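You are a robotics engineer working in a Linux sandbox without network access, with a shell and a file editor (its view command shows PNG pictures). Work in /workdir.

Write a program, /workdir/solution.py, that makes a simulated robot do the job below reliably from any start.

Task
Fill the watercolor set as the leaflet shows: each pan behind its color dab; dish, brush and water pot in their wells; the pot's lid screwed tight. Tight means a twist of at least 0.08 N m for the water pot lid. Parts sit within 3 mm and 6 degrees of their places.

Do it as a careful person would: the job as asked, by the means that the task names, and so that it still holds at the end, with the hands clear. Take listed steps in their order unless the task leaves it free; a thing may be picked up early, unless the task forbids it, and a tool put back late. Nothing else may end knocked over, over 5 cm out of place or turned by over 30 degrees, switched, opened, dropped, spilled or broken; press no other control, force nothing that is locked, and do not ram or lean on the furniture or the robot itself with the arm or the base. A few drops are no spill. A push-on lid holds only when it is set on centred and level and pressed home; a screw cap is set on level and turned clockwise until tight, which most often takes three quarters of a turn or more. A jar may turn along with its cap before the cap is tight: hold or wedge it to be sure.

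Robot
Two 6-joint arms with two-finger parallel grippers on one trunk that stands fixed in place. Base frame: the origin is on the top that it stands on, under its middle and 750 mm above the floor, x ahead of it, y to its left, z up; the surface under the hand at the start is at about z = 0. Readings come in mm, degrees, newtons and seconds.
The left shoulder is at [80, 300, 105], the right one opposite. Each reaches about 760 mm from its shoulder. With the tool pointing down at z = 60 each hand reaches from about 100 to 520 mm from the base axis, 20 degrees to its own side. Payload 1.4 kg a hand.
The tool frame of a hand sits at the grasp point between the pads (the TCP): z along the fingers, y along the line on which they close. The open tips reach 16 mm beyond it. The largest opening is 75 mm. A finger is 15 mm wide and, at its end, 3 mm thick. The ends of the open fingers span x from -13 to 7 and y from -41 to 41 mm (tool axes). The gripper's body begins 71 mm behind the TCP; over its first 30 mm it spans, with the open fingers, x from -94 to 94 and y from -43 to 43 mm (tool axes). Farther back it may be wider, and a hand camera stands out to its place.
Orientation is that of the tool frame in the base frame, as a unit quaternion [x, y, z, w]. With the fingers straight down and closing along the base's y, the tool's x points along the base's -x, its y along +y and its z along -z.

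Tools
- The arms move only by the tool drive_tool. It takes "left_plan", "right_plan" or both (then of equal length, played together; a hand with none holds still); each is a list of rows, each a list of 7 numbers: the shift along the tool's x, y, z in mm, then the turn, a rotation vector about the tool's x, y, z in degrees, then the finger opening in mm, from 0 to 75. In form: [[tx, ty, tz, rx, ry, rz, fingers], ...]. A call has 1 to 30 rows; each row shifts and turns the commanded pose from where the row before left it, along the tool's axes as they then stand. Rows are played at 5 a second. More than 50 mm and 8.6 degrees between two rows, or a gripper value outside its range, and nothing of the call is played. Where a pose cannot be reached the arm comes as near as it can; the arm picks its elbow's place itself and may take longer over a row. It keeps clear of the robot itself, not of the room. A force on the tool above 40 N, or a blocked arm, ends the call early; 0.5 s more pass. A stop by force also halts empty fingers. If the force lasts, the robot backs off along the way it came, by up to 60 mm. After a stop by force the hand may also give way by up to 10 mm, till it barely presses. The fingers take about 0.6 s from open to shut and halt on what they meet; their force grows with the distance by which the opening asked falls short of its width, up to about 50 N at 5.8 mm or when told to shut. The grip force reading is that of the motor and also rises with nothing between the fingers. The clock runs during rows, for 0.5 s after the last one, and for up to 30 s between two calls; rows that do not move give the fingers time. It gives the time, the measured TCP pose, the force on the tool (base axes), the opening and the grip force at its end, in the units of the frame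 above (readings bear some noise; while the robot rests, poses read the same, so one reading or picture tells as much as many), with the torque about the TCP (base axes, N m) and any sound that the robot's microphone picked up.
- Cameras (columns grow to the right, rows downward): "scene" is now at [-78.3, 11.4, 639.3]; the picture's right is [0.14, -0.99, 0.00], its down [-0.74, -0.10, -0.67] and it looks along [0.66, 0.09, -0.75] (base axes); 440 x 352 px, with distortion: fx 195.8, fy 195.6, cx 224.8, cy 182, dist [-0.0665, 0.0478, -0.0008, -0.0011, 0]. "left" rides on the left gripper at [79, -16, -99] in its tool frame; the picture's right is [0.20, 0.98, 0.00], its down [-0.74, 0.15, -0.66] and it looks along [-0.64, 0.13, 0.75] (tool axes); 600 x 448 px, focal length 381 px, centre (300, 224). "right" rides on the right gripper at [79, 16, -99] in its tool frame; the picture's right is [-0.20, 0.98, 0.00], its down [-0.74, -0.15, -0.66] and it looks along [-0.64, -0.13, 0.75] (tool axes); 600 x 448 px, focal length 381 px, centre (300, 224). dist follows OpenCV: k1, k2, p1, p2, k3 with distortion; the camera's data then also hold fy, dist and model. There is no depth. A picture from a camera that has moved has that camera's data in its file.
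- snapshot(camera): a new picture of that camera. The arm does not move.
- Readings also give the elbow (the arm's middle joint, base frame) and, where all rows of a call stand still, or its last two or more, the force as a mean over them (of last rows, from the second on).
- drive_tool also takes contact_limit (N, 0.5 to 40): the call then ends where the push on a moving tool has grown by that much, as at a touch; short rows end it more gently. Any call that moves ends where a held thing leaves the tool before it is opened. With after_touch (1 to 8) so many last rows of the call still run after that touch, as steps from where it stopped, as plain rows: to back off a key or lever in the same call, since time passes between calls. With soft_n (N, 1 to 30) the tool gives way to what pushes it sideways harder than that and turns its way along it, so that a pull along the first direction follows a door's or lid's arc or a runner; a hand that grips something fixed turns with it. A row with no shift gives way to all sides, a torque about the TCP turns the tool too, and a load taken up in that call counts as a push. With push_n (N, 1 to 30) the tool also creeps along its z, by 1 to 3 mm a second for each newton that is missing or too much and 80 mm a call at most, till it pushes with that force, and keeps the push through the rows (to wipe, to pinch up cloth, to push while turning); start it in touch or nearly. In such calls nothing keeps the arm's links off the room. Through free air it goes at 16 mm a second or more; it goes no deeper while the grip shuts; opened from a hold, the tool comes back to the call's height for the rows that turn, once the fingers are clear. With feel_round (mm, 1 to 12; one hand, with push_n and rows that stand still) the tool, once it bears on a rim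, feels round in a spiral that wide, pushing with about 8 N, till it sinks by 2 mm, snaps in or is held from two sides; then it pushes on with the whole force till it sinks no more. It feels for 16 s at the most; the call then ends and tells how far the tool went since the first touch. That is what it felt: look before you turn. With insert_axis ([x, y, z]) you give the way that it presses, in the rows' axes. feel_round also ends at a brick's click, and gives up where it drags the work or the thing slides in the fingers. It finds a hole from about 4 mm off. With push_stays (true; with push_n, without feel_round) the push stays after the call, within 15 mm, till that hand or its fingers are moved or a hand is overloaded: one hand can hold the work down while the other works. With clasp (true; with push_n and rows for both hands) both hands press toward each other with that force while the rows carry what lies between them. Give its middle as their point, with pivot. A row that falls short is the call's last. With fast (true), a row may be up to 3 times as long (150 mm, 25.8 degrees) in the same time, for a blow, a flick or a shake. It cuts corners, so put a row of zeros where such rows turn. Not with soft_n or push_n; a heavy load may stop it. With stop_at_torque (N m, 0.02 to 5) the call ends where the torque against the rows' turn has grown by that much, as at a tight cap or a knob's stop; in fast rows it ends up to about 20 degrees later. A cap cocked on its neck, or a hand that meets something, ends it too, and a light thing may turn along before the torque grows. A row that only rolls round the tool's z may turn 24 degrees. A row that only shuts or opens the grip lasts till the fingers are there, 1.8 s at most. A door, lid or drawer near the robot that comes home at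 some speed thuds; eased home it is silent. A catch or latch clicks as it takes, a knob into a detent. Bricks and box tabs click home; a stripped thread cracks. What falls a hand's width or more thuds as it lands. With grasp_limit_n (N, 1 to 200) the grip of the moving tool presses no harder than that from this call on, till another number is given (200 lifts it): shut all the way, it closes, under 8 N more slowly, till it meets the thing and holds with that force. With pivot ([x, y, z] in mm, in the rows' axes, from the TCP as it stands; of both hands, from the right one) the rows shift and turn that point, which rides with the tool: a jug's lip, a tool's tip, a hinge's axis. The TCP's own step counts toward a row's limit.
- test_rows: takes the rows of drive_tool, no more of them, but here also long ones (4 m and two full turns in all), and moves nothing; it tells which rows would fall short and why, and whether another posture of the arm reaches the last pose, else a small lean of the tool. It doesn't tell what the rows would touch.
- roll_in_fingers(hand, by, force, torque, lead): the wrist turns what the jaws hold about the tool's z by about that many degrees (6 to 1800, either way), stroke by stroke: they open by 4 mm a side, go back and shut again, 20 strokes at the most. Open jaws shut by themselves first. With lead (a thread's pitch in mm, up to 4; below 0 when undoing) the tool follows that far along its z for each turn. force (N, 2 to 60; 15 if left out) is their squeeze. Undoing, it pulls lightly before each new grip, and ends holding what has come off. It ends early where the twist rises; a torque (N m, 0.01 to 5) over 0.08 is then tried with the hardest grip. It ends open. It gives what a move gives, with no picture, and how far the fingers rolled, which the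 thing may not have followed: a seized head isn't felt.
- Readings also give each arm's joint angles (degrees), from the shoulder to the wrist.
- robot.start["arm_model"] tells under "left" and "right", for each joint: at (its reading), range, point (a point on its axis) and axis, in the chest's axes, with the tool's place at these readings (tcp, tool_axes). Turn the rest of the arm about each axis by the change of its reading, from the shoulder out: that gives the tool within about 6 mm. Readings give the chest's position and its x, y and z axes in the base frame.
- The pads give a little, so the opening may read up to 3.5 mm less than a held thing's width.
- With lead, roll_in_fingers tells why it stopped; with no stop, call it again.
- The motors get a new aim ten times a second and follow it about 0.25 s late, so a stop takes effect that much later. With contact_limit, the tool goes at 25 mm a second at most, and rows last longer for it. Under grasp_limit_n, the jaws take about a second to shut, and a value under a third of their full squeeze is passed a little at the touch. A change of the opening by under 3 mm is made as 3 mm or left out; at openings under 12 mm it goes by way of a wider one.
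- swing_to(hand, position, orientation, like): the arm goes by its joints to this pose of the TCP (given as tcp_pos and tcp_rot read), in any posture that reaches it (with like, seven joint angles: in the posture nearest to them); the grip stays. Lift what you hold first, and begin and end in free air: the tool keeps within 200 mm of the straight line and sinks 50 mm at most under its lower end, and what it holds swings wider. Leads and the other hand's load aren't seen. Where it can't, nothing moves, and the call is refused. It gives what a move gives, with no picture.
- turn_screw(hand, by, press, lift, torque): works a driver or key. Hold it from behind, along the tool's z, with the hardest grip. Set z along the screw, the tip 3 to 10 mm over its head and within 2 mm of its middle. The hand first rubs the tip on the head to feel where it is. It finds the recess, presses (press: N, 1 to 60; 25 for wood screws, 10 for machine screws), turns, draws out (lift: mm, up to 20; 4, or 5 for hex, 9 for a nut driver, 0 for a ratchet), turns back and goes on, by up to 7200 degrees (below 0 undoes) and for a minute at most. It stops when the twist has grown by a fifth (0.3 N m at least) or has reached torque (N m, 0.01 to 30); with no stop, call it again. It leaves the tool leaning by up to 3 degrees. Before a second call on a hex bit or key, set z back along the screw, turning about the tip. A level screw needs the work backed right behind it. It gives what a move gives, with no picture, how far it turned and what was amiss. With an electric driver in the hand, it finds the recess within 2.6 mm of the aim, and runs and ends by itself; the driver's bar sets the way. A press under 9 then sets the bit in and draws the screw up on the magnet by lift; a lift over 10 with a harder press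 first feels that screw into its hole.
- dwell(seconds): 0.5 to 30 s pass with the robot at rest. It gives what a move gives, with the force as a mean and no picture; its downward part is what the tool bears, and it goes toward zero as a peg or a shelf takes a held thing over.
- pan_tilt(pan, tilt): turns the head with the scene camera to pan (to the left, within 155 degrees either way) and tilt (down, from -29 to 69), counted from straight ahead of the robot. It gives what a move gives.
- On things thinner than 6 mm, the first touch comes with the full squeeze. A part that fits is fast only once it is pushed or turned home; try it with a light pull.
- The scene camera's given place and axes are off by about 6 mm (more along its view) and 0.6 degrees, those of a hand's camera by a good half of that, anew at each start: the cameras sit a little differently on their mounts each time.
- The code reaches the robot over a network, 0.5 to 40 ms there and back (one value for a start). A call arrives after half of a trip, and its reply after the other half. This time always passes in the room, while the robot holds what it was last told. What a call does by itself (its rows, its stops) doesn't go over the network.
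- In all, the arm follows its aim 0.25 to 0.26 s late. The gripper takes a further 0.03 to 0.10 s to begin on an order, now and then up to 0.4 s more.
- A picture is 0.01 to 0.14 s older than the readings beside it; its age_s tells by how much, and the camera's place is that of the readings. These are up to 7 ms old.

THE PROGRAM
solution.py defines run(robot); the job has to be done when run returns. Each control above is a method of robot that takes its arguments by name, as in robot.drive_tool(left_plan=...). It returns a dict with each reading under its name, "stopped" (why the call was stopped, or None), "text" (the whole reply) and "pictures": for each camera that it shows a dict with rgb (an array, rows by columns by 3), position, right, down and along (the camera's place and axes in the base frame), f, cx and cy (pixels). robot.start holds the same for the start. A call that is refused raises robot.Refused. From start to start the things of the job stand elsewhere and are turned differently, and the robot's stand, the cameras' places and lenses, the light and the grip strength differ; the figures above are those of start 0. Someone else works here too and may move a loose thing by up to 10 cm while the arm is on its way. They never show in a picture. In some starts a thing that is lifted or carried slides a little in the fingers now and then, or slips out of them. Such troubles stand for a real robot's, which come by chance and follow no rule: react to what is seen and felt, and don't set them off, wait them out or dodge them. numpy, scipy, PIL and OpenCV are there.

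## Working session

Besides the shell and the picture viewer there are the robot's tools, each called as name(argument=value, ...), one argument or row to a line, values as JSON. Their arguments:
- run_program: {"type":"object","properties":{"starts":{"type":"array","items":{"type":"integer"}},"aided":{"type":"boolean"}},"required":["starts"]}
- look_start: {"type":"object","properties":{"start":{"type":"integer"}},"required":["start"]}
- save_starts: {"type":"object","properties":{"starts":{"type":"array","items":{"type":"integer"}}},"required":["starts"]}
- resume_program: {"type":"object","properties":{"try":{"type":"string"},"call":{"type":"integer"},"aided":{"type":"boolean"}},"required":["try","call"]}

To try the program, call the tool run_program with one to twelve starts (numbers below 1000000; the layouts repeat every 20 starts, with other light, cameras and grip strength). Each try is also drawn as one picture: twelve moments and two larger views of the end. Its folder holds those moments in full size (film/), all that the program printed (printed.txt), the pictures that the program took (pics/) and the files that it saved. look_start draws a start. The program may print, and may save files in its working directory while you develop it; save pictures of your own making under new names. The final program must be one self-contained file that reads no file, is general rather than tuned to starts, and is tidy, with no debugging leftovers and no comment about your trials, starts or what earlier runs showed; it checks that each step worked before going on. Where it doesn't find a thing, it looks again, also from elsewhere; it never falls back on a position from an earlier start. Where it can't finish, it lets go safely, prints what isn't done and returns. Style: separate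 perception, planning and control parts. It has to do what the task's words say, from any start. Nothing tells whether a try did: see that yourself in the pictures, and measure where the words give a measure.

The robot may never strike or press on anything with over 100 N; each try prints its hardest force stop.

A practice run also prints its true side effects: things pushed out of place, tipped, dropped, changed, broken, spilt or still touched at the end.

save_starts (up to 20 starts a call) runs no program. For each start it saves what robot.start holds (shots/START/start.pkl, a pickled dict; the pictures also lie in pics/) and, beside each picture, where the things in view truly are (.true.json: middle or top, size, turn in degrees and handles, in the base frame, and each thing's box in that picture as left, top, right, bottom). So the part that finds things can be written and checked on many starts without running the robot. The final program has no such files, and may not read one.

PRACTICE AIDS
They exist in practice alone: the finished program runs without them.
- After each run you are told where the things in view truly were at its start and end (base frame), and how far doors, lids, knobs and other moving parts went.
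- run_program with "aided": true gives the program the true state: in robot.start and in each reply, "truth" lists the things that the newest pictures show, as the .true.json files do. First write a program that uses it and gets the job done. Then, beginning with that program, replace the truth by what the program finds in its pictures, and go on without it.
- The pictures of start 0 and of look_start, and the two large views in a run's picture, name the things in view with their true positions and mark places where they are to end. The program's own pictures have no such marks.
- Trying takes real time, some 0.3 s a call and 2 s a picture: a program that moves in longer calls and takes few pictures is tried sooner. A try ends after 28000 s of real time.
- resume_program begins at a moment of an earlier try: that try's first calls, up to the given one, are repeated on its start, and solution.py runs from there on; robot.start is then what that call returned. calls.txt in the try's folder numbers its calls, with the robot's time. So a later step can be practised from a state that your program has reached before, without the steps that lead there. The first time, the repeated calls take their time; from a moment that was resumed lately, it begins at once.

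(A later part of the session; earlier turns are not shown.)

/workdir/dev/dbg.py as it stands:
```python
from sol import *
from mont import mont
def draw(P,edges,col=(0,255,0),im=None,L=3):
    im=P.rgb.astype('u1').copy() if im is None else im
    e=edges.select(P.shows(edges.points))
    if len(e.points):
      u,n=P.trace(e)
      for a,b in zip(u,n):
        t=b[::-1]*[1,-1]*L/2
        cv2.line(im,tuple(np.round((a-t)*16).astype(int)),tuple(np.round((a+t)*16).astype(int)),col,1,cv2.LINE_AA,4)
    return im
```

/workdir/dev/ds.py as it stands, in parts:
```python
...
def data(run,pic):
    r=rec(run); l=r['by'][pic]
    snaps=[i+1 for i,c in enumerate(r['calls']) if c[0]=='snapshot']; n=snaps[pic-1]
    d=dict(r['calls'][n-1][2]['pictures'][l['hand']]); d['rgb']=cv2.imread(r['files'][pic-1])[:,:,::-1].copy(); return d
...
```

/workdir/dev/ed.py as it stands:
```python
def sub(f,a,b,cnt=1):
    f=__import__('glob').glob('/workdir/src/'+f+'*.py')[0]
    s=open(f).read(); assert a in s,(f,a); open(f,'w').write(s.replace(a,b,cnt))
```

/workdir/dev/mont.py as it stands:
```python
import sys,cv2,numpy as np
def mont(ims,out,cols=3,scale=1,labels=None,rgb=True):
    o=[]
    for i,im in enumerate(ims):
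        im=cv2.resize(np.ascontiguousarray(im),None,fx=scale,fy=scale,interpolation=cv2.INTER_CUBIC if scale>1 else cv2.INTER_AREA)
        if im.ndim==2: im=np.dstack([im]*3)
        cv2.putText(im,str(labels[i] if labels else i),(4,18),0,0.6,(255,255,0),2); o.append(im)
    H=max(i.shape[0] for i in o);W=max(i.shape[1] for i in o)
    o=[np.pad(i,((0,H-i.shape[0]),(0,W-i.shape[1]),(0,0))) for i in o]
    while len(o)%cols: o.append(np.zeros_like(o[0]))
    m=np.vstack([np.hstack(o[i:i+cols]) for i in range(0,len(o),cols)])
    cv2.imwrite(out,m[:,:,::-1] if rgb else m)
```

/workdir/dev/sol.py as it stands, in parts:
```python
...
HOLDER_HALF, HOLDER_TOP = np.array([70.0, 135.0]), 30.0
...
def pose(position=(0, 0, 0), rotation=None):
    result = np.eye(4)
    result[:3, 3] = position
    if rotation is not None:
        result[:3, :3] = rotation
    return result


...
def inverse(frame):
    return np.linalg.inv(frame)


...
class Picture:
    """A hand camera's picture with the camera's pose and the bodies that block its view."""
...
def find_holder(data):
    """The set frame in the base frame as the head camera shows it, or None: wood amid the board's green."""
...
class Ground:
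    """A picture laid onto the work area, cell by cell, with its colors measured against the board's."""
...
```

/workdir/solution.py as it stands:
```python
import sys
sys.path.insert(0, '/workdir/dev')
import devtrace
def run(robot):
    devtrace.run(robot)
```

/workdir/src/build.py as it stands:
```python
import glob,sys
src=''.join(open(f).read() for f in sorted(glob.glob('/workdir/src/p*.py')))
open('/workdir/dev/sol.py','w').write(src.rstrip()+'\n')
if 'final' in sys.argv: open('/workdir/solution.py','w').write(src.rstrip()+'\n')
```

```bash
cd /workdir; cat src/p8*.py; cat dev/devtrace.py dev/ds.py
```

```text
# ======================================================================================
# Control: the job
# ======================================================================================

class Job:
    ROUNDS, ATTEMPTS, SEARCH_LOOKS = 3, 8, 200
    LIFT = 16.0  # a load waits this high over its well
    TIGHT = 0.22  # N m

    def __init__(self, robot, base):
        self.scene = Scene()
        self.arms = [Arm(robot, hand, base) for hand in ("left", "right")]
        self.planner = Planner(self.scene, self.arms)
        self.lookouts = {}
        self.busy = None  # the arm that is not parked
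        self.unseen, self.looks_left = Lookouts.LIKELIHOOD.copy(), self.SEARCH_LOOKS
        self.lid_tight = False

    # ---- moving and looking

    def park(self):
        if self.busy:
            self.travel(self.busy, self.busy.parking, Lookouts.GAP)

    def travel(self, arm, tool, opening=None):
        if arm is not self.busy:
            self.park()
            self.busy = arm
        route = self.planner.route(arm, tool, opening or arm.gap)
        if not arm.follow(route, opening):
            arm.barred.append(tool)
            raise Setback(f"the {arm.hand} arm was stopped on its way")
        arm.settle(route[-1], 6.0, 3.0)

    def look(self, arm):
        picture, usable = arm.picture(self.scene.solids(1.5))
        if not usable:
            return
        ground = Ground(picture, arm.board_color)
        arm.board_color = ground.board_color
        if arm.load:
            arm.measure_load(picture)
            ground.hide(place_points(picture.camera @ inverse(arm.mount) @ arm.held, arm.load.shape.corners))
        self.scene.observe(ground)

    def visit(self, arm, index):
        lookouts = self.lookouts[arm]
        self.unseen[lookouts.shows[index]] *= 0.05
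        try:
            self.travel(arm, lookouts.tools[index], Lookouts.GAP)
        except Setback as setback:
            print(f"looking around: {setback}")
        self.look(self.busy)

    def prepare(self):
        """Draws both hands back, then calibrates each arm on views of the holder from several sides."""
        for arm in self.arms:
            arm.follow(arm.within_reach([shifted(arm.tool, -100 * X_AXIS)]))
            arm.calibrate_mount()
            arm.follow(self.planner.route(arm, arm.parking, arm.gap))
        for arm in self.arms:
            self.lookouts[arm] = Lookouts(arm, self.planner)
            for index in self.lookouts[arm].around_holder(10):
                self.visit(arm, index)
                if arm.fixes >= 5:
                    break
            self.lookouts[arm] = Lookouts(arm, self.planner)

    def take_stock(self, looks):
        """Confirms the parts that are in doubt, and takes up to so many looks for those that are missing."""
        scene = self.scene
        for step in range(looks + 16):
            if scene.lost:
                self.unseen = Lookouts.LIKELIHOOD + 30 * sum(Lookouts.near(place, 70) for place in scene.lost)
                scene.lost.clear()
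            doubtful = [part for part in scene.parts if not part.confirmed]
            if doubtful:
                self.inspect(min(doubtful, key=lambda part: np.linalg.norm(part.middle - self.busy.tool[:3, 3])))
            elif step < looks and self.looks_left and any(scene.is_missing(seat.shape) for seat in scene.seats):
                self.looks_left -= 1
                self.visit(*self.best_lookout(self.unseen))
            else:
                return

    def best_lookout(self, weights, tried=()):
        """The arm and the lookout that show most of these weights, unlike those tried."""
        worths = [self.lookouts[arm].worths(weights, [index for other, index in tried if other is arm])
                  * (1 if arm is self.busy else 0.6) for arm in self.arms]
        side = np.argmax([worth.max() for worth in worths])
        return self.arms[side], worths[side].argmax()

    def inspect(self, part):
        """Makes sure of a part's pose with a close look, or else forgets the part."""
        tried = []
        for _ in range(3):
            weights = Lookouts.near(part.middle, 45 if part.shape is BRUSH else 20)
            for other in self.scene.parts:
                weights += 0.15 * Lookouts.near(other.middle, 20) * (not other.confirmed)
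            tried.append(self.best_lookout(weights, tried))
            self.visit(*tried[-1])
            if part.confirmed or part not in self.scene.parts:
                return
        self.scene.forget(part)

    # ---- handling

    def pick(self, part, seat, move):
        arm, shape = move.arm, part.shape
        opening = self.planner.widest_opening(arm, move.start @ move.grip, part, move.width, 25)
        self.travel(arm, move.start @ move.grip @ pose(-UP * Planner.HOVER), opening)
        part.range = np.inf
        self.look(arm)
        if (part not in self.scene.parts or not part.confirmed or self.scene.seat_for(part) is not seat
                or np.any(np.greater(shape.apart(part.pose, move.start), 8))):
            raise Setback(f"the {shape.name} is not as it was seen before")
        start = shape.nearest_turn(part.pose, move.start)
        tool = start @ move.grip
        part.range = np.inf
        arm.settle(tool @ pose(-UP * (shape.height - shape.grip_height + 10)), 2.0, 1.5)
        arm.settle(tool, contact_limit=12)
        arm.grip(shape.grip_force)
        if not -4.5 < arm.gap - move.width < 2.5:
            arm.drive([], opening)
            arm.follow([tool @ pose(-UP * Planner.HOVER)])
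            arm.barred.append(tool)
            raise Setback(f"the fingers missed the {shape.name}")
        twist = twist_between(inverse(move.grip), inverse(arm.tool) @ start)
        arm.load, arm.held = part, nudged(inverse(move.grip), twist * (1, 0, 1, 0, 1, 0))
        self.scene.take(part)
        if not arm.follow([shifted(tool, UP * 25)]):
            raise Setback(f"the {shape.name} could not be lifted")

    def carry(self, arm, frame):
        """Brings the load to this pose and sees there how it lies in the fingers."""
        self.travel(arm, frame @ inverse(arm.held))
        self.look(arm)

    def insert(self, arm, seat, target):
        """Feels the load into its seat, and tries another corner if it hangs on the rim."""
        tried = []
        while ways := [signs for signs in self.planner.ways_in(arm, seat, target) if signs not in tried]:
            tried.append(ways[0])
            arm.ease_load(self.planner.entry(seat, target, ways[0]))
            self.look(arm)
            distance, angle = seat.shape.apart(arm.load_pose, target)
            if distance < 2.0 and angle < 3.5:
                return
            arm.follow([shifted(arm.tool, UP * (seat.depth + 5))])
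            self.carry(arm, shifted(target, UP * (seat.depth + self.LIFT)))
        raise Setback(f"the {seat.shape.name} does not go in")

    def cap(self, arm, target):
        """Sets the lid level on the neck, which leaves it 1 mm of play. Once down it catches and would lift the pot."""
        def miss():
            return twist_between(target, arm.load_pose)

        for _ in range(5):
            for _ in range(3):
                arm.settle(shifted(target, UP * 5.5) @ inverse(arm.held), 0.6)
                self.look(arm)
                if np.hypot(*miss()[:2]) < 0.8 and np.hypot(*miss()[3:5]) < 1.5:
                    break
            arm.follow([shifted(target, UP * -1.5) @ inverse(arm.held)], step=2.0)
            self.look(arm)
            if miss()[2] < 1.2 and np.hypot(*miss()[3:5]) < 4:
                return

    def lay(self, arm, target):
        """Brings the load over a free spot and lowers it there."""
        self.carry(arm, shifted(target, UP * self.LIFT))
        tool = target @ inverse(arm.held)
        for height in (5, 0):
            arm.settle(shifted(tool, UP * height), contact_limit=12)

    def let_go(self, arm, expected):
        """Opens the fingers, takes the hand off the load and looks at what it has left."""
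        part = arm.load
        arm.drive([], self.planner.widest_opening(arm, arm.tool, part, arm.load_width(), 13))
        arm.load = None
        self.scene.put(part, expected)
        self.draw_back(arm)

    def draw_back(self, arm):
        lifted = shifted(arm.tool, UP * 12)
        arm.follow(arm.within_reach([lifted, lifted @ pose(UP * (12 - Planner.HOVER))]))
        arm.drive([], arm.opening + 15)
        self.look(arm)

    def transfer(self, part, seat, move):
        arm, target = move.arm, move.target
        self.pick(part, seat, move)
        if move.rest is not None:
            self.lay(arm, target)
        else:
            self.carry(arm, shifted(target, UP * (seat.depth - seat.travel + self.LIFT)))
            if seat.shape is BRUSH:
                arm.ease_load(self.planner.brush_entry(target))
            elif seat.shape is LID:
                self.cap(arm, target)
            else:
                self.insert(arm, seat, target)
        self.let_go(arm, target if move.rest is None else move.rest)

    def set_aside(self, arm):
        """Puts the load on a free spot of the board, or else down to where it is."""
        spot = self.planner.spot_for_load(arm)
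        if spot is None:
            spot = arm.load_pose
            spot[2, 3] -= max(min(z - ground_height(x, y) for x, y, z in place_points(spot, arm.load.shape.corners)), 0)
        arm.follow(arm.within_reach([shifted(arm.tool, UP * 15)]))
        self.lay(arm, spot)
        self.let_go(arm, arm.load_pose)

    def screw(self, lid, seat):
        """Turns the lid clockwise, stroke by stroke, until it resists twice in a row; the well holds the pot."""
        arm, yaws = max(((arm, self.planner.stroke(arm, seat)) for arm in self.arms),
                        key=lambda option: len(option[1]) + 4 * (option[0] is self.busy))
        if len(yaws) < 5:
            raise Setback("no hand can turn the lid")
        self.travel(arm, Planner.lid_grip(seat, yaws[0], seat.travel + 20), Planner.LID_OPENING)
        self.look(arm)
        if lid not in self.scene.parts or not seat.bears(lid.pose):
            raise Setback("the lid is not on the pot")
        lid.pose, lid.range = shifted(seat.goal, UP * np.clip(lid.pose[2, 3] - seat.goal[2, 3], 0, seat.travel)), np.inf
        span = yaws[0] - yaws[-1]
        if self.lid_tight:  # tight, yet not down: it is cocked and has to be undone first
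            for _ in range(1 + 500 // span):
                self.turn_lid(arm, lid, seat, yaws[::-1], 4 * self.TIGHT)
        self.lid_tight = resisted = False
        for _ in range(1200 // span):
            before = resisted
            turned, resisted = self.turn_lid(arm, lid, seat, yaws, self.TIGHT)
            if before and resisted and turned < 30:
                self.lid_tight = True
                break
        self.draw_back(arm)

    @staticmethod
    def turn_lid(arm, lid, seat, yaws, torque):
        """One stroke through these yaws; tells how far it went clockwise, and whether this torque ended it."""
        height = lid.pose[2, 3] - seat.goal[2, 3]
        way_back = np.linspace(np.clip(arm.yaw, min(yaws), max(yaws)), yaws[0], 12)
        arm.follow([Planner.lid_grip(seat, yaw, height) for yaw in way_back], Planner.LID_OPENING)
        arm.settle(Planner.lid_grip(seat, yaws[0], height), 1.5, 1.5)
        arm.grip(LID.grip_force)
        held = abs(arm.gap - 2 * LID.half[1]) < 4
        heights = np.clip(height - (yaws[0] - np.array(yaws)) * LID_LEAD / 360, 0, seat.travel) - 1.5
        try:
            free = held and arm.follow([Planner.lid_grip(seat, *step) for step in zip(yaws, heights)], stop_at_torque=torque)
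        finally:
            arm.drive([], Planner.LID_OPENING)
        if not held:
            raise Setback("the fingers missed the lid")
        turned = yaws[0] - arm.yaw
        lid.pose = shifted(seat.goal, UP * np.clip(height - turned * LID_LEAD / 360, 0, seat.travel))
        return turned, not free

    def recover(self):
        """Frees the hand after a setback: sets its load aside, or notes where it was lost."""
        arm = self.busy
        for _ in range(3):
            try:
                if arm.has_load():
                    self.set_aside(arm)
                return self.drop_load(arm)
            except Setback as setback:
                print(f"freeing the hand: {setback}")
        self.drop_load(arm)

    def drop_load(self, arm):
        """Opens the fingers where they are; a load that was in them has to be found again."""
        if arm.load:
            arm.drive([], arm.load_width() + Planner.PICK_SLACK)
            self.scene.put(arm.load, arm.load_pose)
            self.scene.forget(arm.load)
            arm.load = None

    # ---- the order of work

    def is_done(self, seat):
        return self.scene.is_filled(seat) and (seat.shape is not LID or self.lid_tight)

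    def undone(self):
        return [seat for seat in self.scene.seats if not self.is_done(seat)]

    def advance(self, seat, part):
        """Takes the next step toward having this part in its seat."""
        if seat.shape is LID and seat.bears(part.pose):
            return self.screw(part, seat)
        self.lid_tight &= seat.shape is not LID
        intruder = self.scene.in_the_way(seat, part)
        if intruder:
            part, seat = intruder, self.scene.seat_for(intruder)
        move = self.planner.move(part, seat, self.busy)
        if move is None:
            part.range = np.inf
            for arm in self.arms:
                arm.barred.clear()
        elif intruder:
            self.pick(part, seat, move)
            self.set_aside(move.arm)
        else:
            self.transfer(part, seat, move)

    def fill(self, seat):
        for arm in self.arms:
            arm.barred.clear()
        for _ in range(self.ATTEMPTS):
            try:
                self.take_stock(30 if self.scene.lost or self.scene.is_missing(seat.shape) else 0)
                part = self.scene.part_for(seat)
                if part is None or self.is_done(seat) or (seat.base and not self.is_done(seat.base)):
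                    return
                self.advance(seat, part)
            except Setback as setback:
                print(f"{seat.name}: {setback}")
                self.recover()

    def review(self):
        """Looks at every part once more; the pot cannot have moved under a lid that is in place."""
        for part in self.scene.parts:
            if part.shape is not POT:
                part.range = np.inf
        self.take_stock(0)

    def work(self):
        self.prepare()
        for _ in range(self.ROUNDS):
            for seat in self.undone():
                self.fill(seat)
            self.review()
            if not self.undone():
                break
        self.park()


def survey(robot):
    """The set frame in the base frame, or None if the head doesn't see the holder whichever way it looks."""
    holder = find_holder(robot.start["pictures"]["scene"])
    for pan, tilt in ((0, 55), (25, 55), (-25, 55), (0, 40), (50, 55), (-50, 55)):
        if holder is None:
            robot.pan_tilt(pan=pan, tilt=tilt)
            holder = find_holder(robot.snapshot(camera="scene")["pictures"]["scene"])
    return holder


def run(robot):
    holder = survey(robot)
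    if holder is None:
        print("Not done: the holder was not found.")
        return
    job = Job(robot, inverse(holder))
    try:
        job.work()
    except (Setback, robot.Refused) as trouble:
        print(f"Stopped: {trouble}")
        job.recover()
    names = [seat.name for seat in job.undone()]
    print(f"Not done: {', '.join(names)}." if names else "The set is filled and the lid is tight.")
"""dev-only logging around sol.py"""
import sys, time, pickle, copy, traceback, functools
import numpy as np
import sol
from sol import *
np.set_printoptions(precision=1, suppress=True, linewidth=200)
NAMES={'large watercolor pan':PAN,'square water pot':POT,'small mixing dish':DISH,'short wash brush':BRUSH,'water pot lid':LID}
class G: f=None; n=0; truth=None; origin=None; looks=[]; t=0; pic=0; job=None; t0=time.time()
def log(*a):
    print(f'[{G.n:3d} {G.t:5.0f}s]',*a,file=G.f,flush=True)
def strip(r):
    r=dict(r)
    if 'pictures' in r: r['pictures']={k:{a:b for a,b in v.items() if a!='rgb'} for k,v in r['pictures'].items()}
    return r
class Rec:
    def __init__(s,robot):
        s.robot=robot; s.start=robot.start; s.Refused=robot.Refused; s.calls=[]
        s.note(robot.start)
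    def note(s,r):
        t=r.get('truth')
        if t:
            G.truth=t if isinstance(t,list) else t.get('things',t)
            if G.origin is None:
                for x in G.truth:
                    if x['name']=='short wash brush': G.origin=np.array([x['centre'][0]-124.3,x['centre'][1],0])
                for x in G.truth:
                    if x['name']=='wooden pan holder': G.origin=np.array([x['centre'][0],x['centre'][1],0])
        G.t=r.get('t',G.t)
    def __getattr__(s,name):
        def call(**k):
            r=getattr(s.robot,name)(**k); G.n+=1
            s.calls.append((name,k,strip(r))); s.note(r)
            if name=='snapshot': G.pic+=1
            if 'out of reach' in r.get('text',''): log('   SHORT',[l[-120:] for l in r['text'].split('\n') if 'out of reach' in l])
            if r.get('stopped'): log('   STOP',name,str(r['stopped'])[:150])
            if 'sound' in r.get('text','').lower() or 'heard' in r.get('text','').lower(): log('   SOUND',[l for l in r['text'].split('\n') if 'sound' in l.lower() or 'heard' in l.lower()])
            return r
        return call
def true_near(shape,mid):
    if not G.truth or G.origin is None: return None
    c=[(np.linalg.norm(np.array(x['centre'])-G.origin-mid),i) for i,x in enumerate(G.truth) if NAMES.get(x['name']) is shape]
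    if not c: return None
    d,i=min(c); x=G.truth[i]
    return (np.array(x['centre'])-G.origin,x['yaw'],x['tilt']) if d<25 else None
def desc(shape,fr):
    m=place_points(fr,shape.middle); yaw=np.degrees(np.arctan2(fr[1,0],fr[0,0])); tilt=angle_between(fr[:3,2],UP)
    s=f'{shape.name} {m} y{yaw:.0f} t{tilt:.0f}'
    t=true_near(shape,m)
    if t:
        dy=(yaw-t[1]+45)%90-45
        s+=f' ERR{m-t[0]} dy{0 if shape.round else dy:.1f} tt{t[2]}'
    return s
def wrap(cls,name,before=None,after=None):
    old=getattr(cls,name)
    @functools.wraps(old)
    def new(self,*a,**k):
        c=before(self,*a,**k) if before else None
        t=time.process_time()
        r=old(self,*a,**k)
        if after: after(self,r,c,time.process_time()-t,*a,**k)
        return r
    setattr(cls,name,new)
def install():
    old=sol.locate
    def locate(p,d,s):
        G.fit=old(p,d,s); return G.fit
    sol.locate=locate
    def b_look(job,arm):
        G.job=job
        return {p:(p.pose.copy(),p.range) for p in job.scene.parts}, arm.tool, (None if arm.held is None else arm.held.copy())
    def a_look(job,r,c,dt,arm):
        old,tool,held=c; f=G.fit
        log(f'look {arm.hand} pic{G.pic} at {arm.tool[:3,3]} sup {f.support:.2f} n {f.count} corr {twist_between(tool,arm.tool)} cpu {dt:.1f} parts {len(job.scene.parts)}')
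        for p in job.scene.parts:
            if p not in old: log('     new',desc(p.shape,p.pose),f'r{p.range:.0f}')
            elif p.range!=old[p][1] and (old[p][1]==np.inf or p.range<190 and ground_height(*p.middle[:2])<25 or p.shape.apart(p.pose,old[p][0])[0]>3): log('     upd',desc(p.shape,p.pose),f'r{p.range:.0f}')
        for p in old:
            if p not in job.scene.parts: log('     GONE',desc(p.shape,p.pose))
        if arm.load and hasattr(G,'hfit'): log('     held',desc(arm.load.shape,G.camera@inverse(arm.mount)@arm.held),'d',twist_between(held,arm.held),f'sup {G.hfit.support:.2f} n {G.hfit.count}')
        G.looks.append(dict(pic=G.pic,n=G.n,hand=arm.hand,camera=G.camera,mount=arm.mount,gap=arm.gap,board=arm.board_color,before=[(p.shape.name,*old[p]) for p in old],
            after=[(p.shape.name,p.pose,p.range,p.paint.total,p.paint.weight) for p in job.scene.parts],load=arm.load and arm.load.shape.name,held0=held,held=arm.held,truth=G.truth,origin=G.origin,
            dabs=[(s.dab.total,s.dab.weight) for s in job.scene.seats[:12]]))
    wrap(Job,'look',b_look,a_look)
    def a_pic(arm,r,c,dt,*a): G.camera=r[0].camera
    wrap(Arm,'picture',None,a_pic)
    old_fp=sol.fit_part
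    def a_ml(arm,r,c,dt,*a): G.hfit=r
    wrap(Arm,'measure_load',None,a_ml)
    def a_move(pl,m,c,dt,part,seat,*a,**k):
        if m is None: log('PLAN none',seat and seat.name); return
        t0,t1=m.start@m.grip,m.target@m.grip
        log(f'PLAN {seat and seat.name}: {m.arm.hand} w{m.width} {desc(part.shape,part.pose)} tilt {angle_between(t0[:3,2],-UP):.0f}->{angle_between(t1[:3,2],-UP):.0f} rest {None if m.rest is None else m.rest[:3,3]} cpu {dt:.1f}')
    wrap(Planner,'move',None,a_move)
    def a_settle(arm,r,c,dt,tool,*a,**k): log(f'   settle {G.n-c} calls err {twist_between(tool,arm.tool)} F {arm.force}')
    wrap(Arm,'settle',lambda *a,**k:G.n,a_settle)
    def a_follow(arm,r,c,dt,tools,*a,**k):
        if len(tools)>1: log(f'   follow {len(tools)} err {twist_between(tools[-1],arm.tool)} F {arm.force} gap {arm.gap}'+(f' T {arm.torque[2]:.2f} yaw {arm.yaw:.0f}' if 'stop_at_torque' in k else ''))
    wrap(Arm,'follow',None,a_follow)
    wrap(Arm,'grip',None,lambda arm,*a,**k: log(f'   grip gap {arm.gap}'))
    wrap(Arm,'calibrate_mount',lambda arm:arm.mount,lambda arm,r,c,dt: log('mount',twist_between(c,arm.mount)))
    wrap(Job,'let_go',lambda job,arm,e: log('   release',twist_between(e,arm.tool@arm.held)))
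    wrap(Job,'fill',lambda job,seat:(save_state(job),log('FILL',seat.name)))
    wrap(Job,'review',lambda job:(save_state(job),log('FILL review')))
    wrap(Job,'screw',lambda job,*a:log('SCREW'))
    wrap(Job,'recover',lambda job,*a: log('RECOVER',sys.exc_info()[1]))
def save_state(job):
    robots=[a.robot for a in job.arms]; L=job.lookouts
    for a in job.arms: a.robot=None
    job.lookouts={}
    class Pk(pickle.Pickler):
        def persistent_id(s,o): return o.name if isinstance(o,Shape) else None
    Pk(open(f'state_{G.n}.pkl','wb')).dump((job,G.origin))
    job.lookouts=L
    for a,r in zip(job.arms,robots): a.robot=r
def load_state(path,robot):
    SH={s.name:s for s in (PAN,DISH,BRUSH,POT,LID)}
    class Un(pickle.Unpickler):
        def persistent_load(s,n): return SH[n]
    job,G.origin=Un(open(path,'rb')).load()
    for a in job.arms: a.robot=robot
    for a in job.arms: job.lookouts[a]=Lookouts(a,job.planner)
    return job
def run(robot,main=None):
    G.f=open('log.txt','w'); install(); rec=Rec(robot)
    try:
        import cfg
        cfg.main(rec)
    except Exception:
        traceback.print_exc(file=G.f); traceback.print_exc(limit=-3)
    finally:
        log('END real',round(time.time()-G.t0),'cpu',round(time.process_time())); G.f.flush()
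        pickle.dump(dict(start=dict(robot.start),calls=rec.calls,looks=G.looks),open('rec.pkl','wb'))
import pickle,glob,cv2,os,functools
from sol import *
from dbg import draw
from mont import mont
np.set_printoptions(precision=2,suppress=True,linewidth=200)
SH={s.name:s for s in (PAN,DISH,BRUSH,POT,LID)}
NAMES={'large watercolor pan':PAN,'square water pot':POT,'small mixing dish':DISH,'short wash brush':BRUSH,'water pot lid':LID}
@functools.cache
def rec(run):
    d=glob.glob(f'/workdir/runs/{run}')[0]
    r=pickle.load(open(d+'/rec.pkl','rb')); r['dir']=d; r['by']={l['pic']:l for l in r['looks']}; r['files']=sorted((f for f in glob.glob(d+'/pics/*.png') if '/000_' not in f),key=lambda f:int(os.path.basename(f).split('_')[0])); return r
def data(run,pic):
    r=rec(run); l=r['by'][pic]
    snaps=[i+1 for i,c in enumerate(r['calls']) if c[0]=='snapshot']; n=snaps[pic-1]
    d=dict(r['calls'][n-1][2]['pictures'][l['hand']]); d['rgb']=cv2.imread(r['files'][pic-1])[:,:,::-1].copy(); return d
def pic(run,k):
    l=rec(run)['by'][k]; P=Picture(data(run,k),l['camera']); tool=l['camera']@inverse(l['mount'])
    gap=l['gap'] if not l['load'] else np.ptp(place_points(l['held'],SH[l['load']].corners)[:,1])
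    P.blockers=[Solid(place_points(tool,c),1.2) for c in finger_pieces(gap)]
    return P,l
def overlay(P,parts,col=(0,255,0),im=None):
    for sh,fr in parts:
        im=draw(P,sh.edges(place_points(inverse(fr),P.eye)).placed(fr),col,im)
    return P.rgb.astype('u1') if im is None else im
def crop(P,im,pt,r=60,z=3):
    u=P.project(pt).astype(int); im=np.pad(im,((r*3,r*3),(r*3,r*3),(0,0))); u=np.clip(u,-r,[600+r,448+r])+3*r
    return cv2.resize(im[u[1]-r:u[1]+r,u[0]-r:u[0]+r],None,fx=z,fy=z,interpolation=cv2.INTER_CUBIC)
def truths(l):
    out=[]
    for x in l['truth'] or []:
        sh=NAMES.get(x['name'])
        if sh is None: continue
        mid=np.array(x['centre'])-l['origin']
        if sh is BRUSH: mid=mid+[0.3,0,0]
        R=turn((0,0,x['yaw']+(90 if sh is PAN else 0)))
        out.append((sh,sh.at(mid,R),x['tilt'] if sh is not BRUSH else 0))
    return out
def share(P,sh,fr,others=()):
    pts=sh.edges(place_points(inverse(fr),P.eye)).placed(fr).points
    pts=pts[pts[:,2]>ground_height(*place_points(fr,sh.middle)[:2])-1]
    s=P.shows(pts)&in_sight(pts,P.eye,[HOLDER_SOLID]+[Solid(place_points(f,o.corners),0) for o,f,_ in others if f is not fr])
    return s.mean() if len(pts) else 0
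```

save_starts(
  starts=[60,61,62,63,64,65,66,67,68,69,70,71,72,73,74,75,76,77,78,79],
)

```text
shots/60: start.pkl, pics/000_scene.true.json, pics/000_right.true.json, pics/000_left.true.json
shots/61: start.pkl, pics/000_scene.true.json, pics/000_right.true.json, pics/000_left.true.json
shots/62: start.pkl, pics/000_scene.true.json, pics/000_right.true.json, pics/000_left.true.json
shots/63: start.pkl, pics/000_scene.true.json, pics/000_right.true.json, pics/000_left.true.json
shots/64: start.pkl, pics/000_scene.true.json, pics/000_right.true.json, pics/000_left.true.json
shots/65: start.pkl, pics/000_scene.true.json, pics/000_right.true.json, pics/000_left.true.json
shots/66: start.pkl, pics/000_scene.true.json, pics/000_right.true.json, pics/000_left.true.json
shots/67: start.pkl, pics/000_scene.true.json, pics/000_right.true.json, pics/000_left.true.json
shots/68: start.pkl, pics/000_scene.true.json, pics/000_right.true.json, pics/000_left.true.json
shots/69: start.pkl, pics/000_scene.true.json, pics/000_right.true.json, pics/000_left.true.json
shots/70: start.pkl, pics/000_scene.true.json, pics/000_right.true.json, pics/000_left.true.json
shots/71: start.pkl, pics/000_scene.true.json, pics/000_right.true.json, pics/000_left.true.json
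shots/72: start.pkl, pics/000_scene.true.json, pics/000_right.true.json, pics/000_left.true.json
shots/73: start.pkl, pics/000_scene.true.json, pics/000_right.true.json, pics/000_left.true.json
shots/74: start.pkl, pics/000_scene.true.json, pics/000_right.true.json, pics/000_left.true.json
shots/75: start.pkl, pics/000_scene.true.json, pics/000_right.true.json, pics/000_left.true.json
shots/76: start.pkl, pics/000_scene.true.json, pics/000_right.true.json, pics/000_left.true.json
shots/77: start.pkl, pics/000_scene.true.json, pics/000_right.true.json, pics/000_left.true.json
shots/78: start.pkl, pics/000_scene.true.json, pics/000_right.true.json, pics/000_left.true.json
shots/79: start.pkl, pics/000_scene.true.json, pics/000_right.true.json, pics/000_left.true.json
```

save_starts(
  starts=[80,81,82,83,84,85,86,87,88,89,90,91,92,93,94,95,96,97,98,99],
)

```text
shots/80: start.pkl, pics/000_scene.true.json, pics/000_right.true.json, pics/000_left.true.json
shots/81: start.pkl, pics/000_scene.true.json, pics/000_right.true.json, pics/000_left.true.json
shots/82: start.pkl, pics/000_scene.true.json, pics/000_right.true.json, pics/000_left.true.json
shots/83: start.pkl, pics/000_scene.true.json, pics/000_right.true.json, pics/000_left.true.json
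shots/84: start.pkl, pics/000_scene.true.json, pics/000_right.true.json, pics/000_left.true.json
shots/85: start.pkl, pics/000_scene.true.json, pics/000_right.true.json, pics/000_left.true.json
shots/86: start.pkl, pics/000_scene.true.json, pics/000_right.true.json, pics/000_left.true.json
shots/87: start.pkl, pics/000_scene.true.json, pics/000_right.true.json, pics/000_left.true.json
shots/88: start.pkl, pics/000_scene.true.json, pics/000_right.true.json, pics/000_left.true.json
shots/89: start.pkl, pics/000_scene.true.json, pics/000_right.true.json, pics/000_left.true.json
shots/90: start.pkl, pics/000_scene.true.json, pics/000_right.true.json, pics/000_left.true.json
shots/91: start.pkl, pics/000_scene.true.json, pics/000_right.true.json, pics/000_left.true.json
shots/92: start.pkl, pics/000_scene.true.json, pics/000_right.true.json, pics/000_left.true.json
shots/93: start.pkl, pics/000_scene.true.json, pics/000_right.true.json, pics/000_left.true.json
shots/94: start.pkl, pics/000_scene.true.json, pics/000_right.true.json, pics/000_left.true.json
shots/95: start.pkl, pics/000_scene.true.json, pics/000_right.true.json, pics/000_left.true.json
shots/96: start.pkl, pics/000_scene.true.json, pics/000_right.true.json, pics/000_left.true.json
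shots/97: start.pkl, pics/000_scene.true.json, pics/000_right.true.json, pics/000_left.true.json
shots/98: start.pkl, pics/000_scene.true.json, pics/000_right.true.json, pics/000_left.true.json
shots/99: start.pkl, pics/000_scene.true.json, pics/000_right.true.json, pics/000_left.true.json
```

save_starts(
  starts=[100,101,102,103,104,105,106,107,108,109,110,111,112,113,114,115,116,117,118,119],
)

```text
shots/100: start.pkl, pics/000_scene.true.json, pics/000_right.true.json, pics/000_left.true.json
shots/101: start.pkl, pics/000_scene.true.json, pics/000_right.true.json, pics/000_left.true.json
shots/102: start.pkl, pics/000_scene.true.json, pics/000_right.true.json, pics/000_left.true.json
shots/103: start.pkl, pics/000_scene.true.json, pics/000_right.true.json, pics/000_left.true.json
shots/104: start.pkl, pics/000_scene.true.json, pics/000_right.true.json, pics/000_left.true.json
shots/105: start.pkl, pics/000_scene.true.json, pics/000_right.true.json, pics/000_left.true.json
shots/106: start.pkl, pics/000_scene.true.json, pics/000_right.true.json, pics/000_left.true.json
shots/107: start.pkl, pics/000_scene.true.json, pics/000_right.true.json, pics/000_left.true.json
shots/108: start.pkl, pics/000_scene.true.json, pics/000_right.true.json, pics/000_left.true.json
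shots/109: start.pkl, pics/000_scene.true.json, pics/000_right.true.json, pics/000_left.true.json
shots/110: start.pkl, pics/000_scene.true.json, pics/000_right.true.json, pics/000_left.true.json
shots/111: start.pkl, pics/000_scene.true.json, pics/000_right.true.json, pics/000_left.true.json
shots/112: start.pkl, pics/000_scene.true.json, pics/000_right.true.json, pics/000_left.true.json
shots/113: start.pkl, pics/000_scene.true.json, pics/000_right.true.json, pics/000_left.true.json
shots/114: start.pkl, pics/000_scene.true.json, pics/000_right.true.json, pics/000_left.true.json
shots/115: start.pkl, pics/000_scene.true.json, pics/000_right.true.json, pics/000_left.true.json
shots/116: start.pkl, pics/000_scene.true.json, pics/000_right.true.json, pics/000_left.true.json
shots/117: start.pkl, pics/000_scene.true.json, pics/000_right.true.json, pics/000_left.true.json
shots/118: start.pkl, pics/000_scene.true.json, pics/000_right.true.json, pics/000_left.true.json
shots/119: start.pkl, pics/000_scene.true.json, pics/000_right.true.json, pics/000_left.true.json
```

save_starts(
  starts=[120,121,122,123,124,125,126,127,128,129,130,131,132,133,134,135,136,137,138,139],
)

```text
shots/120: start.pkl, pics/000_scene.true.json, pics/000_right.true.json, pics/000_left.true.json
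shots/121: start.pkl, pics/000_scene.true.json, pics/000_right.true.json, pics/000_left.true.json
shots/122: start.pkl, pics/000_scene.true.json, pics/000_right.true.json, pics/000_left.true.json
shots/123: start.pkl, pics/000_scene.true.json, pics/000_right.true.json, pics/000_left.true.json
shots/124: start.pkl, pics/000_scene.true.json, pics/000_right.true.json, pics/000_left.true.json
shots/125: start.pkl, pics/000_scene.true.json, pics/000_right.true.json, pics/000_left.true.json
shots/126: start.pkl, pics/000_scene.true.json, pics/000_right.true.json, pics/000_left.true.json
shots/127: start.pkl, pics/000_scene.true.json, pics/000_right.true.json, pics/000_left.true.json
shots/128: start.pkl, pics/000_scene.true.json, pics/000_right.true.json, pics/000_left.true.json
shots/129: start.pkl, pics/000_scene.true.json, pics/000_right.true.json, pics/000_left.true.json
shots/130: start.pkl, pics/000_scene.true.json, pics/000_right.true.json, pics/000_left.true.json
shots/131: start.pkl, pics/000_scene.true.json, pics/000_right.true.json, pics/000_left.true.json
shots/132: start.pkl, pics/000_scene.true.json, pics/000_right.true.json, pics/000_left.true.json
shots/133: start.pkl, pics/000_scene.true.json, pics/000_right.true.json, pics/000_left.true.json
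shots/134: start.pkl, pics/000_scene.true.json, pics/000_right.true.json, pics/000_left.true.json
shots/135: start.pkl, pics/000_scene.true.json, pics/000_right.true.json, pics/000_left.true.json
shots/136: start.pkl, pics/000_scene.true.json, pics/000_right.true.json, pics/000_left.true.json
shots/137: start.pkl, pics/000_scene.true.json, pics/000_right.true.json, pics/000_left.true.json
shots/138: start.pkl, pics/000_scene.true.json, pics/000_right.true.json, pics/000_left.true.json
shots/139: start.pkl, pics/000_scene.true.json, pics/000_right.true.json, pics/000_left.true.json
```

```bash
cd /workdir/dev; cat mont.py; cat > t18.py <<'E'
import pickle,json,glob,sys
from sol import *
from mont import mont
np.set_printoptions(precision=1,suppress=True,linewidth=200)
starts=sorted(int(d.split('/')[-1]) for d in glob.glob('../shots/*'))
bad=[];errs=[]
for s in starts:
    st=pickle.load(open(f'../shots/{s}/start.pkl','rb')); T=json.load(open(f'../shots/{s}/pics/000_scene.true.json'))
    T=T if isinstance(T,list) else T['things']
    h=[x for x in T if x['name']=='wooden pan holder']
    f=find_holder(st['pictures']['scene'])
    if f is None: bad.append(s); continue
    e=np.r_[f[:2,3]-h[0]['centre'][:2],np.degrees(np.arctan2(f[1,0],f[0,0]))] if h else None
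    errs.append(e)
    if e is None or np.abs(e[:2]).max()>22 or abs(e[2])>4: print(s,e)
print('none',bad); errs=np.array([e for e in errs if e is not None]); print(errs.mean(0),errs.std(0),np.abs(errs).max(0))
E
python3 t18.py; python3 - <<'E'
import cv2,numpy as np
ims=[cv2.resize(cv2.imread(f'/workdir/shots/{s}/pics/000_scene.png'),(220,176),interpolation=cv2.INTER_AREA) for s in range(60,108)]
cv2.imwrite('/workdir/v/a.png',np.vstack([np.hstack(ims[i:i+8]) for i in range(0,48,8)]))
E
```

```text
import sys,cv2,numpy as np
def mont(ims,out,cols=3,scale=1,labels=None,rgb=True):
    o=[]
    for i,im in enumerate(ims):
        im=cv2.resize(np.ascontiguousarray(im),None,fx=scale,fy=scale,interpolation=cv2.INTER_CUBIC if scale>1 else cv2.INTER_AREA)
        if im.ndim==2: im=np.dstack([im]*3)
        cv2.putText(im,str(labels[i] if labels else i),(4,18),0,0.6,(255,255,0),2); o.append(im)
    H=max(i.shape[0] for i in o);W=max(i.shape[1] for i in o)
    o=[np.pad(i,((0,H-i.shape[0]),(0,W-i.shape[1]),(0,0))) for i in o]
    while len(o)%cols: o.append(np.zeros_like(o[0]))
    m=np.vstack([np.hstack(o[i:i+cols]) for i in range(0,len(o),cols)])
    cv2.imwrite(out,m[:,:,::-1] if rgb else m)
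2 None
4 None
5 None
6 None
7 None
10 None
12 None
13 None
15 None
18 None
62 None
64 None
65 None
66 None
70 None
72 None
73 None
75 None
82 None
84 None
85 None
86 None
87 None
92 None
93 None
95 None
98 None
102 None
104 None
105 None
106 None
107 None
112 None
113 None
115 None
118 None
122 None
124 None
125 None
126 None
127 None
132 None
133 None
135 None
138 None
none [67]
[-2.   0.9  0. ] [5.8 6.2 0. ] [13. 14.  0.]
```

View /workdir/v/a.png

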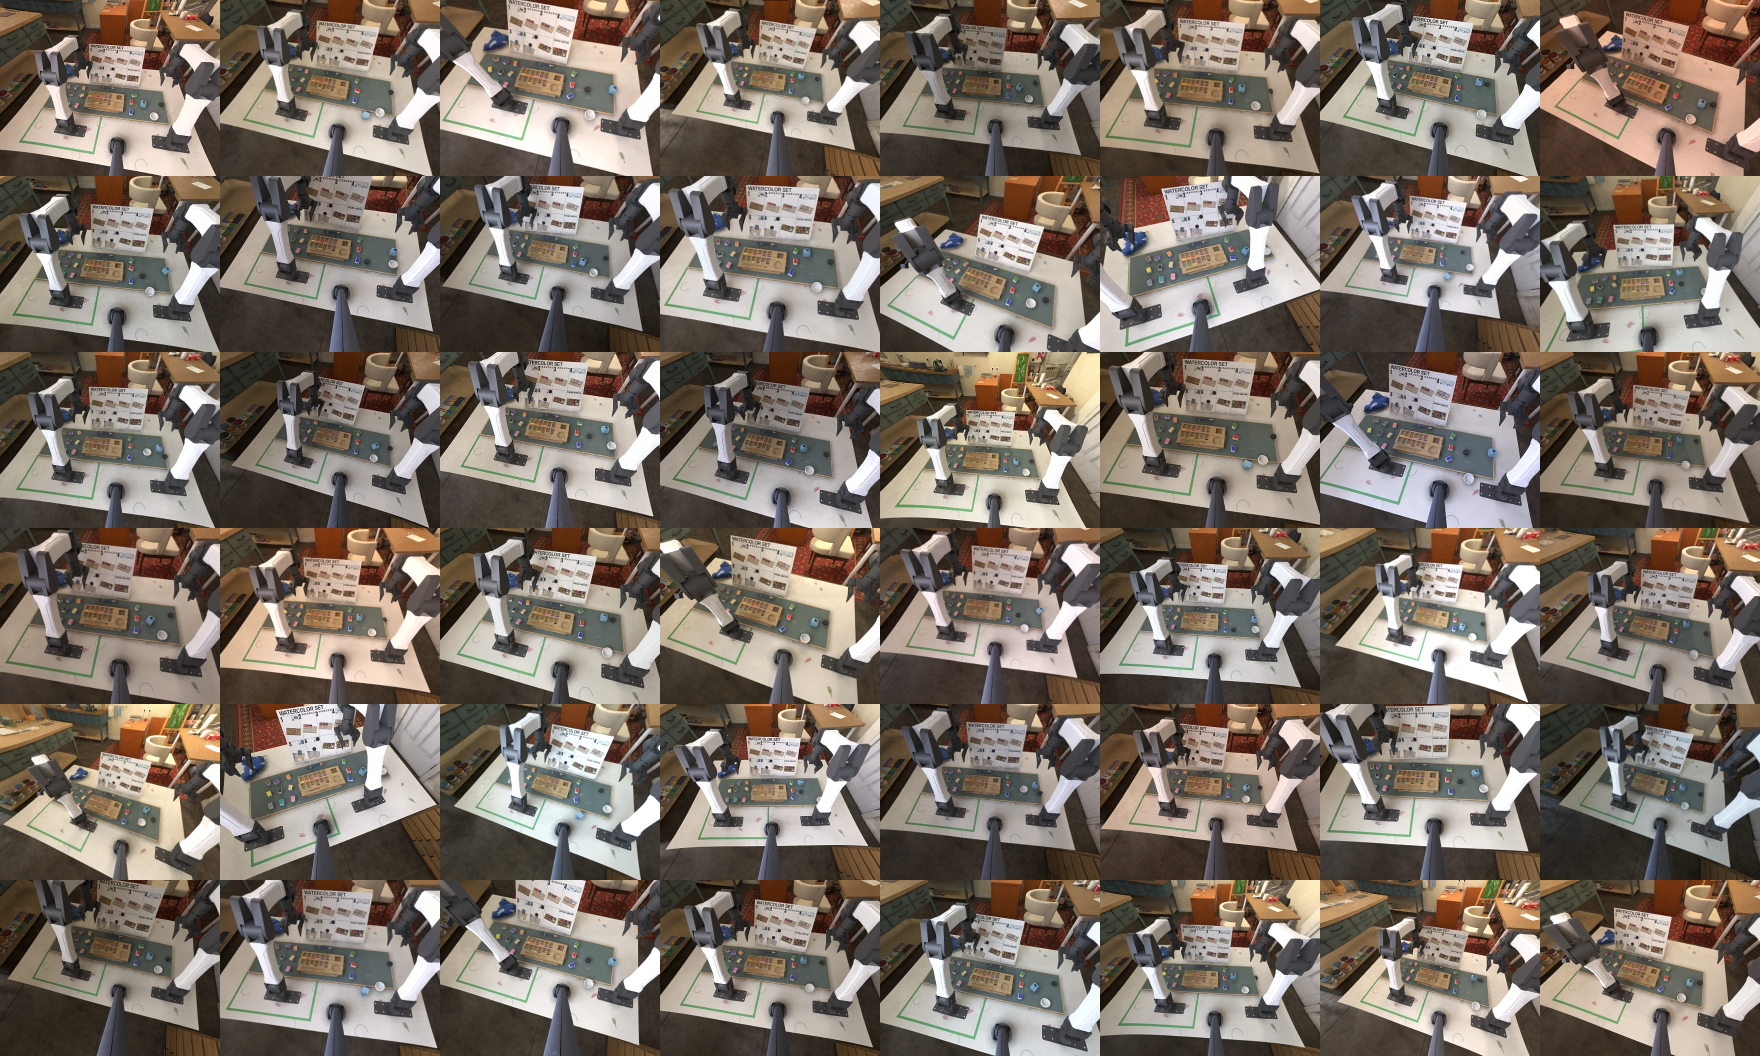

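```bash
cd /workdir/dev; cat > t19.py <<'E'
import pickle,json,glob,sys
from sol import *
np.set_printoptions(precision=2,suppress=True,linewidth=200)
starts=sorted(int(d.split('/')[-1]) for d in glob.glob('../shots/*'))
rows=[]
for s in starts:
    st=pickle.load(open(f'../shots/{s}/start.pkl','rb')); data=st['pictures']['scene']
    T=json.load(open(f'../shots/{s}/pics/000_scene.true.json')); T=T if isinstance(T,list) else T['things']
    h=[x for x in T if x['name']=='wooden pan holder']
    f=find_holder(data)
    c=np.array(h[0]['centre'][:2]) if h else (f[:2,3] if f is not None else pickle.load(open('../shots/7/start.pkl','rb')) and find_holder(pickle.load(open('../shots/7/start.pkl','rb'))['pictures']['scene'])[:2,3])
    cell, xs, ys = 4, np.arange(-60.0, 760, 4), np.arange(-720.0, 720, 4)
    ground = np.stack([*np.meshgrid(xs, ys, indexing="ij"), np.full((len(xs), len(ys)), HOLDER_TOP - 5)], axis=-1)
    local = (ground - data["position"]) @ np.array([data["right"], data["down"], data["along"]]).T
    lens = np.array([[data["f"], 0, data["cx"]], [0, data.get("fy", data["f"]), data["cy"]], [0, 0, 1]])
    pixels = cv2.projectPoints(local.reshape(-1, 3), np.zeros(3), np.zeros(3), lens, data.get("dist"))[0]
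    pixels = np.where(local[..., 2:] > 100, pixels.reshape(*ground.shape[:2], 2), -1).astype(np.float32)
    colors=cv2.remap(data["rgb"], pixels, None, cv2.INTER_LINEAR)
    L=np.log(colors+8.0)
    usable=colors[(colors.min(-1)>0)&(colors.max(-1)<250)]
    table=np.median(usable[usable.sum(1)>=np.percentile(usable.sum(1),70)],axis=0)
    tone=L-np.log(table+8)
    b=(np.abs(ground[...,:2]-c)-HOLDER_HALF).max(-1)
    w=np.median(tone[b<-10],axis=0); g=np.median(tone[(b>12)&(b<32)],axis=0)
    rows.append(np.r_[s,table,w[0]-w[2],w[0]-w[1],w[1],g[0]-g[2],g[0]-g[1],g[1]])
rows=np.array(rows); print(rows.min(0)); print(rows.mean(0)); print(rows.max(0)); print(rows.std(0)); print(rows[rows[:,0]==67])
E
python3 t19.py
```

```text
[  0.   155.   145.   133.     0.33   0.14  -0.65  -0.14  -0.14  -0.94]
[ 81.5  198.86 188.89 178.76   0.4    0.16  -0.5   -0.1   -0.11  -0.81]
[139.   236.   231.   221.     0.48   0.19  -0.31  -0.03  -0.08  -0.65]
[41.58 19.22 18.05 18.83  0.03  0.01  0.06  0.02  0.01  0.05]
[[ 67.   220.   174.   147.     0.33   0.14  -0.52  -0.08  -0.08  -0.87]]
```

```bash
cd /workdir/dev; python3 - <<'E'
from ed import sub
sub('p3','''    red, green, blue = np.log(cv2.remap(data["rgb"], pixels, None, cv2.INTER_LINEAR) + 8.0).transpose(2, 0, 1)
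    wood = np.clip((red - blue - 0.2) / 0.2, 0, 1) * np.clip((red - green - 0.05) / 0.1, 0, 1)
    cloth = np.clip((green - red + 0.06) / 0.06, 0, 1) * (green > 3.3) * (green < 5.1)
''','''    colors = cv2.remap(data["rgb"], pixels, None, cv2.INTER_LINEAR)
    exposed = colors[(colors.min(axis=-1) > 0) & (colors.max(axis=-1) < 250)]
    table = np.median(exposed[np.argsort(exposed.sum(axis=1))[int(0.7 * len(exposed)):]], axis=0)
    red, green, blue = np.log((colors + 8.0) / (table + 8)).transpose(2, 0, 1)
    wood = np.clip((red - blue - 0.1) / 0.15, 0, 1) * np.clip((red - green - 0.03) / 0.08, 0, 1)
    cloth = np.clip((green - red - 0.01) / 0.05, 0, 1) * (np.abs(green + 0.85) < 0.55)
''')
sub('p3','''or None: wood amid the board's green."""''','''or None: wood amid the board's green.
    Colors are measured against the pale table's."""''')
sub('p3','''    return best[1] if best[0] > 0.3 else None''','''    find_holder.score = best[0]
    return best[1] if best[0] > 0.3 else None''')
E
cd ..; python3 src/build.py; cd dev; sed -i 's/^    if f is None: bad.append(s); continue/    S.append(find_holder.score)\n    if f is None: bad.append(s); continue/; s/^bad=\[\];errs=\[\]/bad=[];errs=[];S=[]/; s/if e is None or np.abs/if e is not None and np.abs/' t18.py; sed -i 's/ or abs(e\[2\])>4: print/: print/' t18.py; echo 'print(np.sort(S)*100)' >> t18.py; python3 t18.py; python3 - <<'E'
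from ed import sub
sub('p3','''    find_holder.score = best[0]\n''','')
E
```

```text
none []
[-2.1  1.1  0. ] [5.6 6.  0. ] [13. 14.  0.]
[70.4 71.7 72.3 73.4 73.7 73.9 75.  75.7 76.3 76.6 77.  77.1 77.5 78.  78.1 78.3 78.5 78.8 78.8 79.  79.2 79.2 79.3 79.4 79.6 79.6 79.8 79.8 80.  80.1 80.3 80.3 80.4 80.4 80.6 80.8 81.  81.  81.2
 81.7 81.8 81.9 82.  82.  82.  82.  82.1 82.3 82.5 82.7 82.8 83.  83.  83.1 83.3 83.4 83.6 83.7 83.8 84.  84.1 84.2 84.3 84.4 85.  85.1 85.2 85.2 85.4 85.4 85.5 85.6 85.8 85.8 86.  86.  86.  86.1
 86.1 86.2 86.2 86.3 86.3 86.5 86.7 86.9 86.9 87.  87.2 87.2 87.4 87.4 88.  88.1 88.3 88.7 89.2 89.7 89.9 90.4]
```

```bash
cd /workdir; python3 src/build.py; cd dev; cat > t20.py <<'E'
import pickle,json,glob,sys
from sol import *
from mont import mont
np.set_printoptions(precision=2,suppress=True,linewidth=200)
starts=sorted(int(d.split('/')[-1]) for d in glob.glob('../shots/*'))
rows=[];ims={}
for s in starts:
    st=pickle.load(open(f'../shots/{s}/start.pkl','rb')); f=find_holder(st['pictures']['scene'])
    for k,hand in enumerate(('left','right')):
        d=st['pictures'][hand]; cam=inverse(f)@pose(d['position'],np.array([d[n] for n in('right','down','along')]).T)
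        P=Picture(d,cam); g=Ground(P,np.zeros(3)+1)
        rgb=d['rgb'][:385].astype(float); gray=cv2.cvtColor(d['rgb'][:385],cv2.COLOR_RGB2GRAY).astype(np.float32)
        noise=np.median(np.abs(gray-cv2.blur(gray,(3,3))))*1.48
        gx=np.hypot(cv2.Sobel(gray,-1,1,0),cv2.Sobel(gray,-1,0,1)); g2=cv2.GaussianBlur(gray,(0,0),2); gy=np.hypot(cv2.Sobel(g2,-1,1,0),cv2.Sobel(g2,-1,0,1))
        b=g.board_color
        rows.append(np.r_[s,k,b,np.log(b[0]/b[2]),np.log(b[1]*b[1]/b[0]/b[2])/2,(rgb.max(-1)>253).mean(),noise,np.percentile(gx,99.5)/np.percentile(gy,99.5)]); ims[s,k]=d['rgb']
rows=np.array(rows); rows=rows[rows[:,2]>2]; print(len(rows)); print(rows.min(0)); print(rows.mean(0)); print(rows.max(0))
pick=[]
for c,sg in ((3,1),(3,-1),(5,1),(5,-1),(6,1),(6,-1),(7,-1),(8,-1),(9,1)):
    o=np.argsort(sg*rows[:,c])[:3]; print(c,sg,[(int(rows[i,0]),int(rows[i,1]),round(rows[i,c],2)) for i in o]); pick.append(o[0])
mont([ims[int(rows[i,0]),int(rows[i,1])] for i in pick],'../v/a.png',3,0.7,[f'{int(rows[i,0])}/{int(rows[i,1])}' for i in pick])
E
python3 t20.py
```

```text
185
[ 0.    0.   56.29 61.26 58.28 -0.18  0.04  0.    0.66  1.72]
[81.7   0.46 89.28 95.56 88.19  0.01  0.07  0.01  1.19  2.52]
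[139.     1.   128.59 143.16 137.16   0.22   0.11   0.35   2.3    3.69]
3 1 [(110, 0, np.float64(61.26)), (66, 1, np.float64(66.5)), (119, 0, np.float64(69.94))]
3 -1 [(60, 1, np.float64(143.16)), (74, 1, np.float64(133.12)), (139, 1, np.float64(130.41))]
5 1 [(74, 0, np.float64(-0.18)), (74, 1, np.float64(-0.17)), (123, 1, np.float64(-0.16))]
5 -1 [(100, 0, np.float64(0.22)), (64, 0, np.float64(0.21)), (9, 1, np.float64(0.18))]
6 1 [(119, 1, np.float64(0.04)), (129, 0, np.float64(0.04)), (89, 0, np.float64(0.04))]
6 -1 [(118, 1, np.float64(0.11)), (133, 0, np.float64(0.11)), (112, 0, np.float64(0.11))]
7 -1 [(60, 1, np.float64(0.35)), (9, 1, np.float64(0.26)), (114, 1, np.float64(0.1))]
8 -1 [(9, 0, np.float64(2.3)), (77, 0, np.float64(2.3)), (73, 1, np.float64(2.14))]
9 1 [(102, 0, np.float64(1.72)), (99, 1, np.float64(1.85)), (134, 1, np.float64(1.87))]
```

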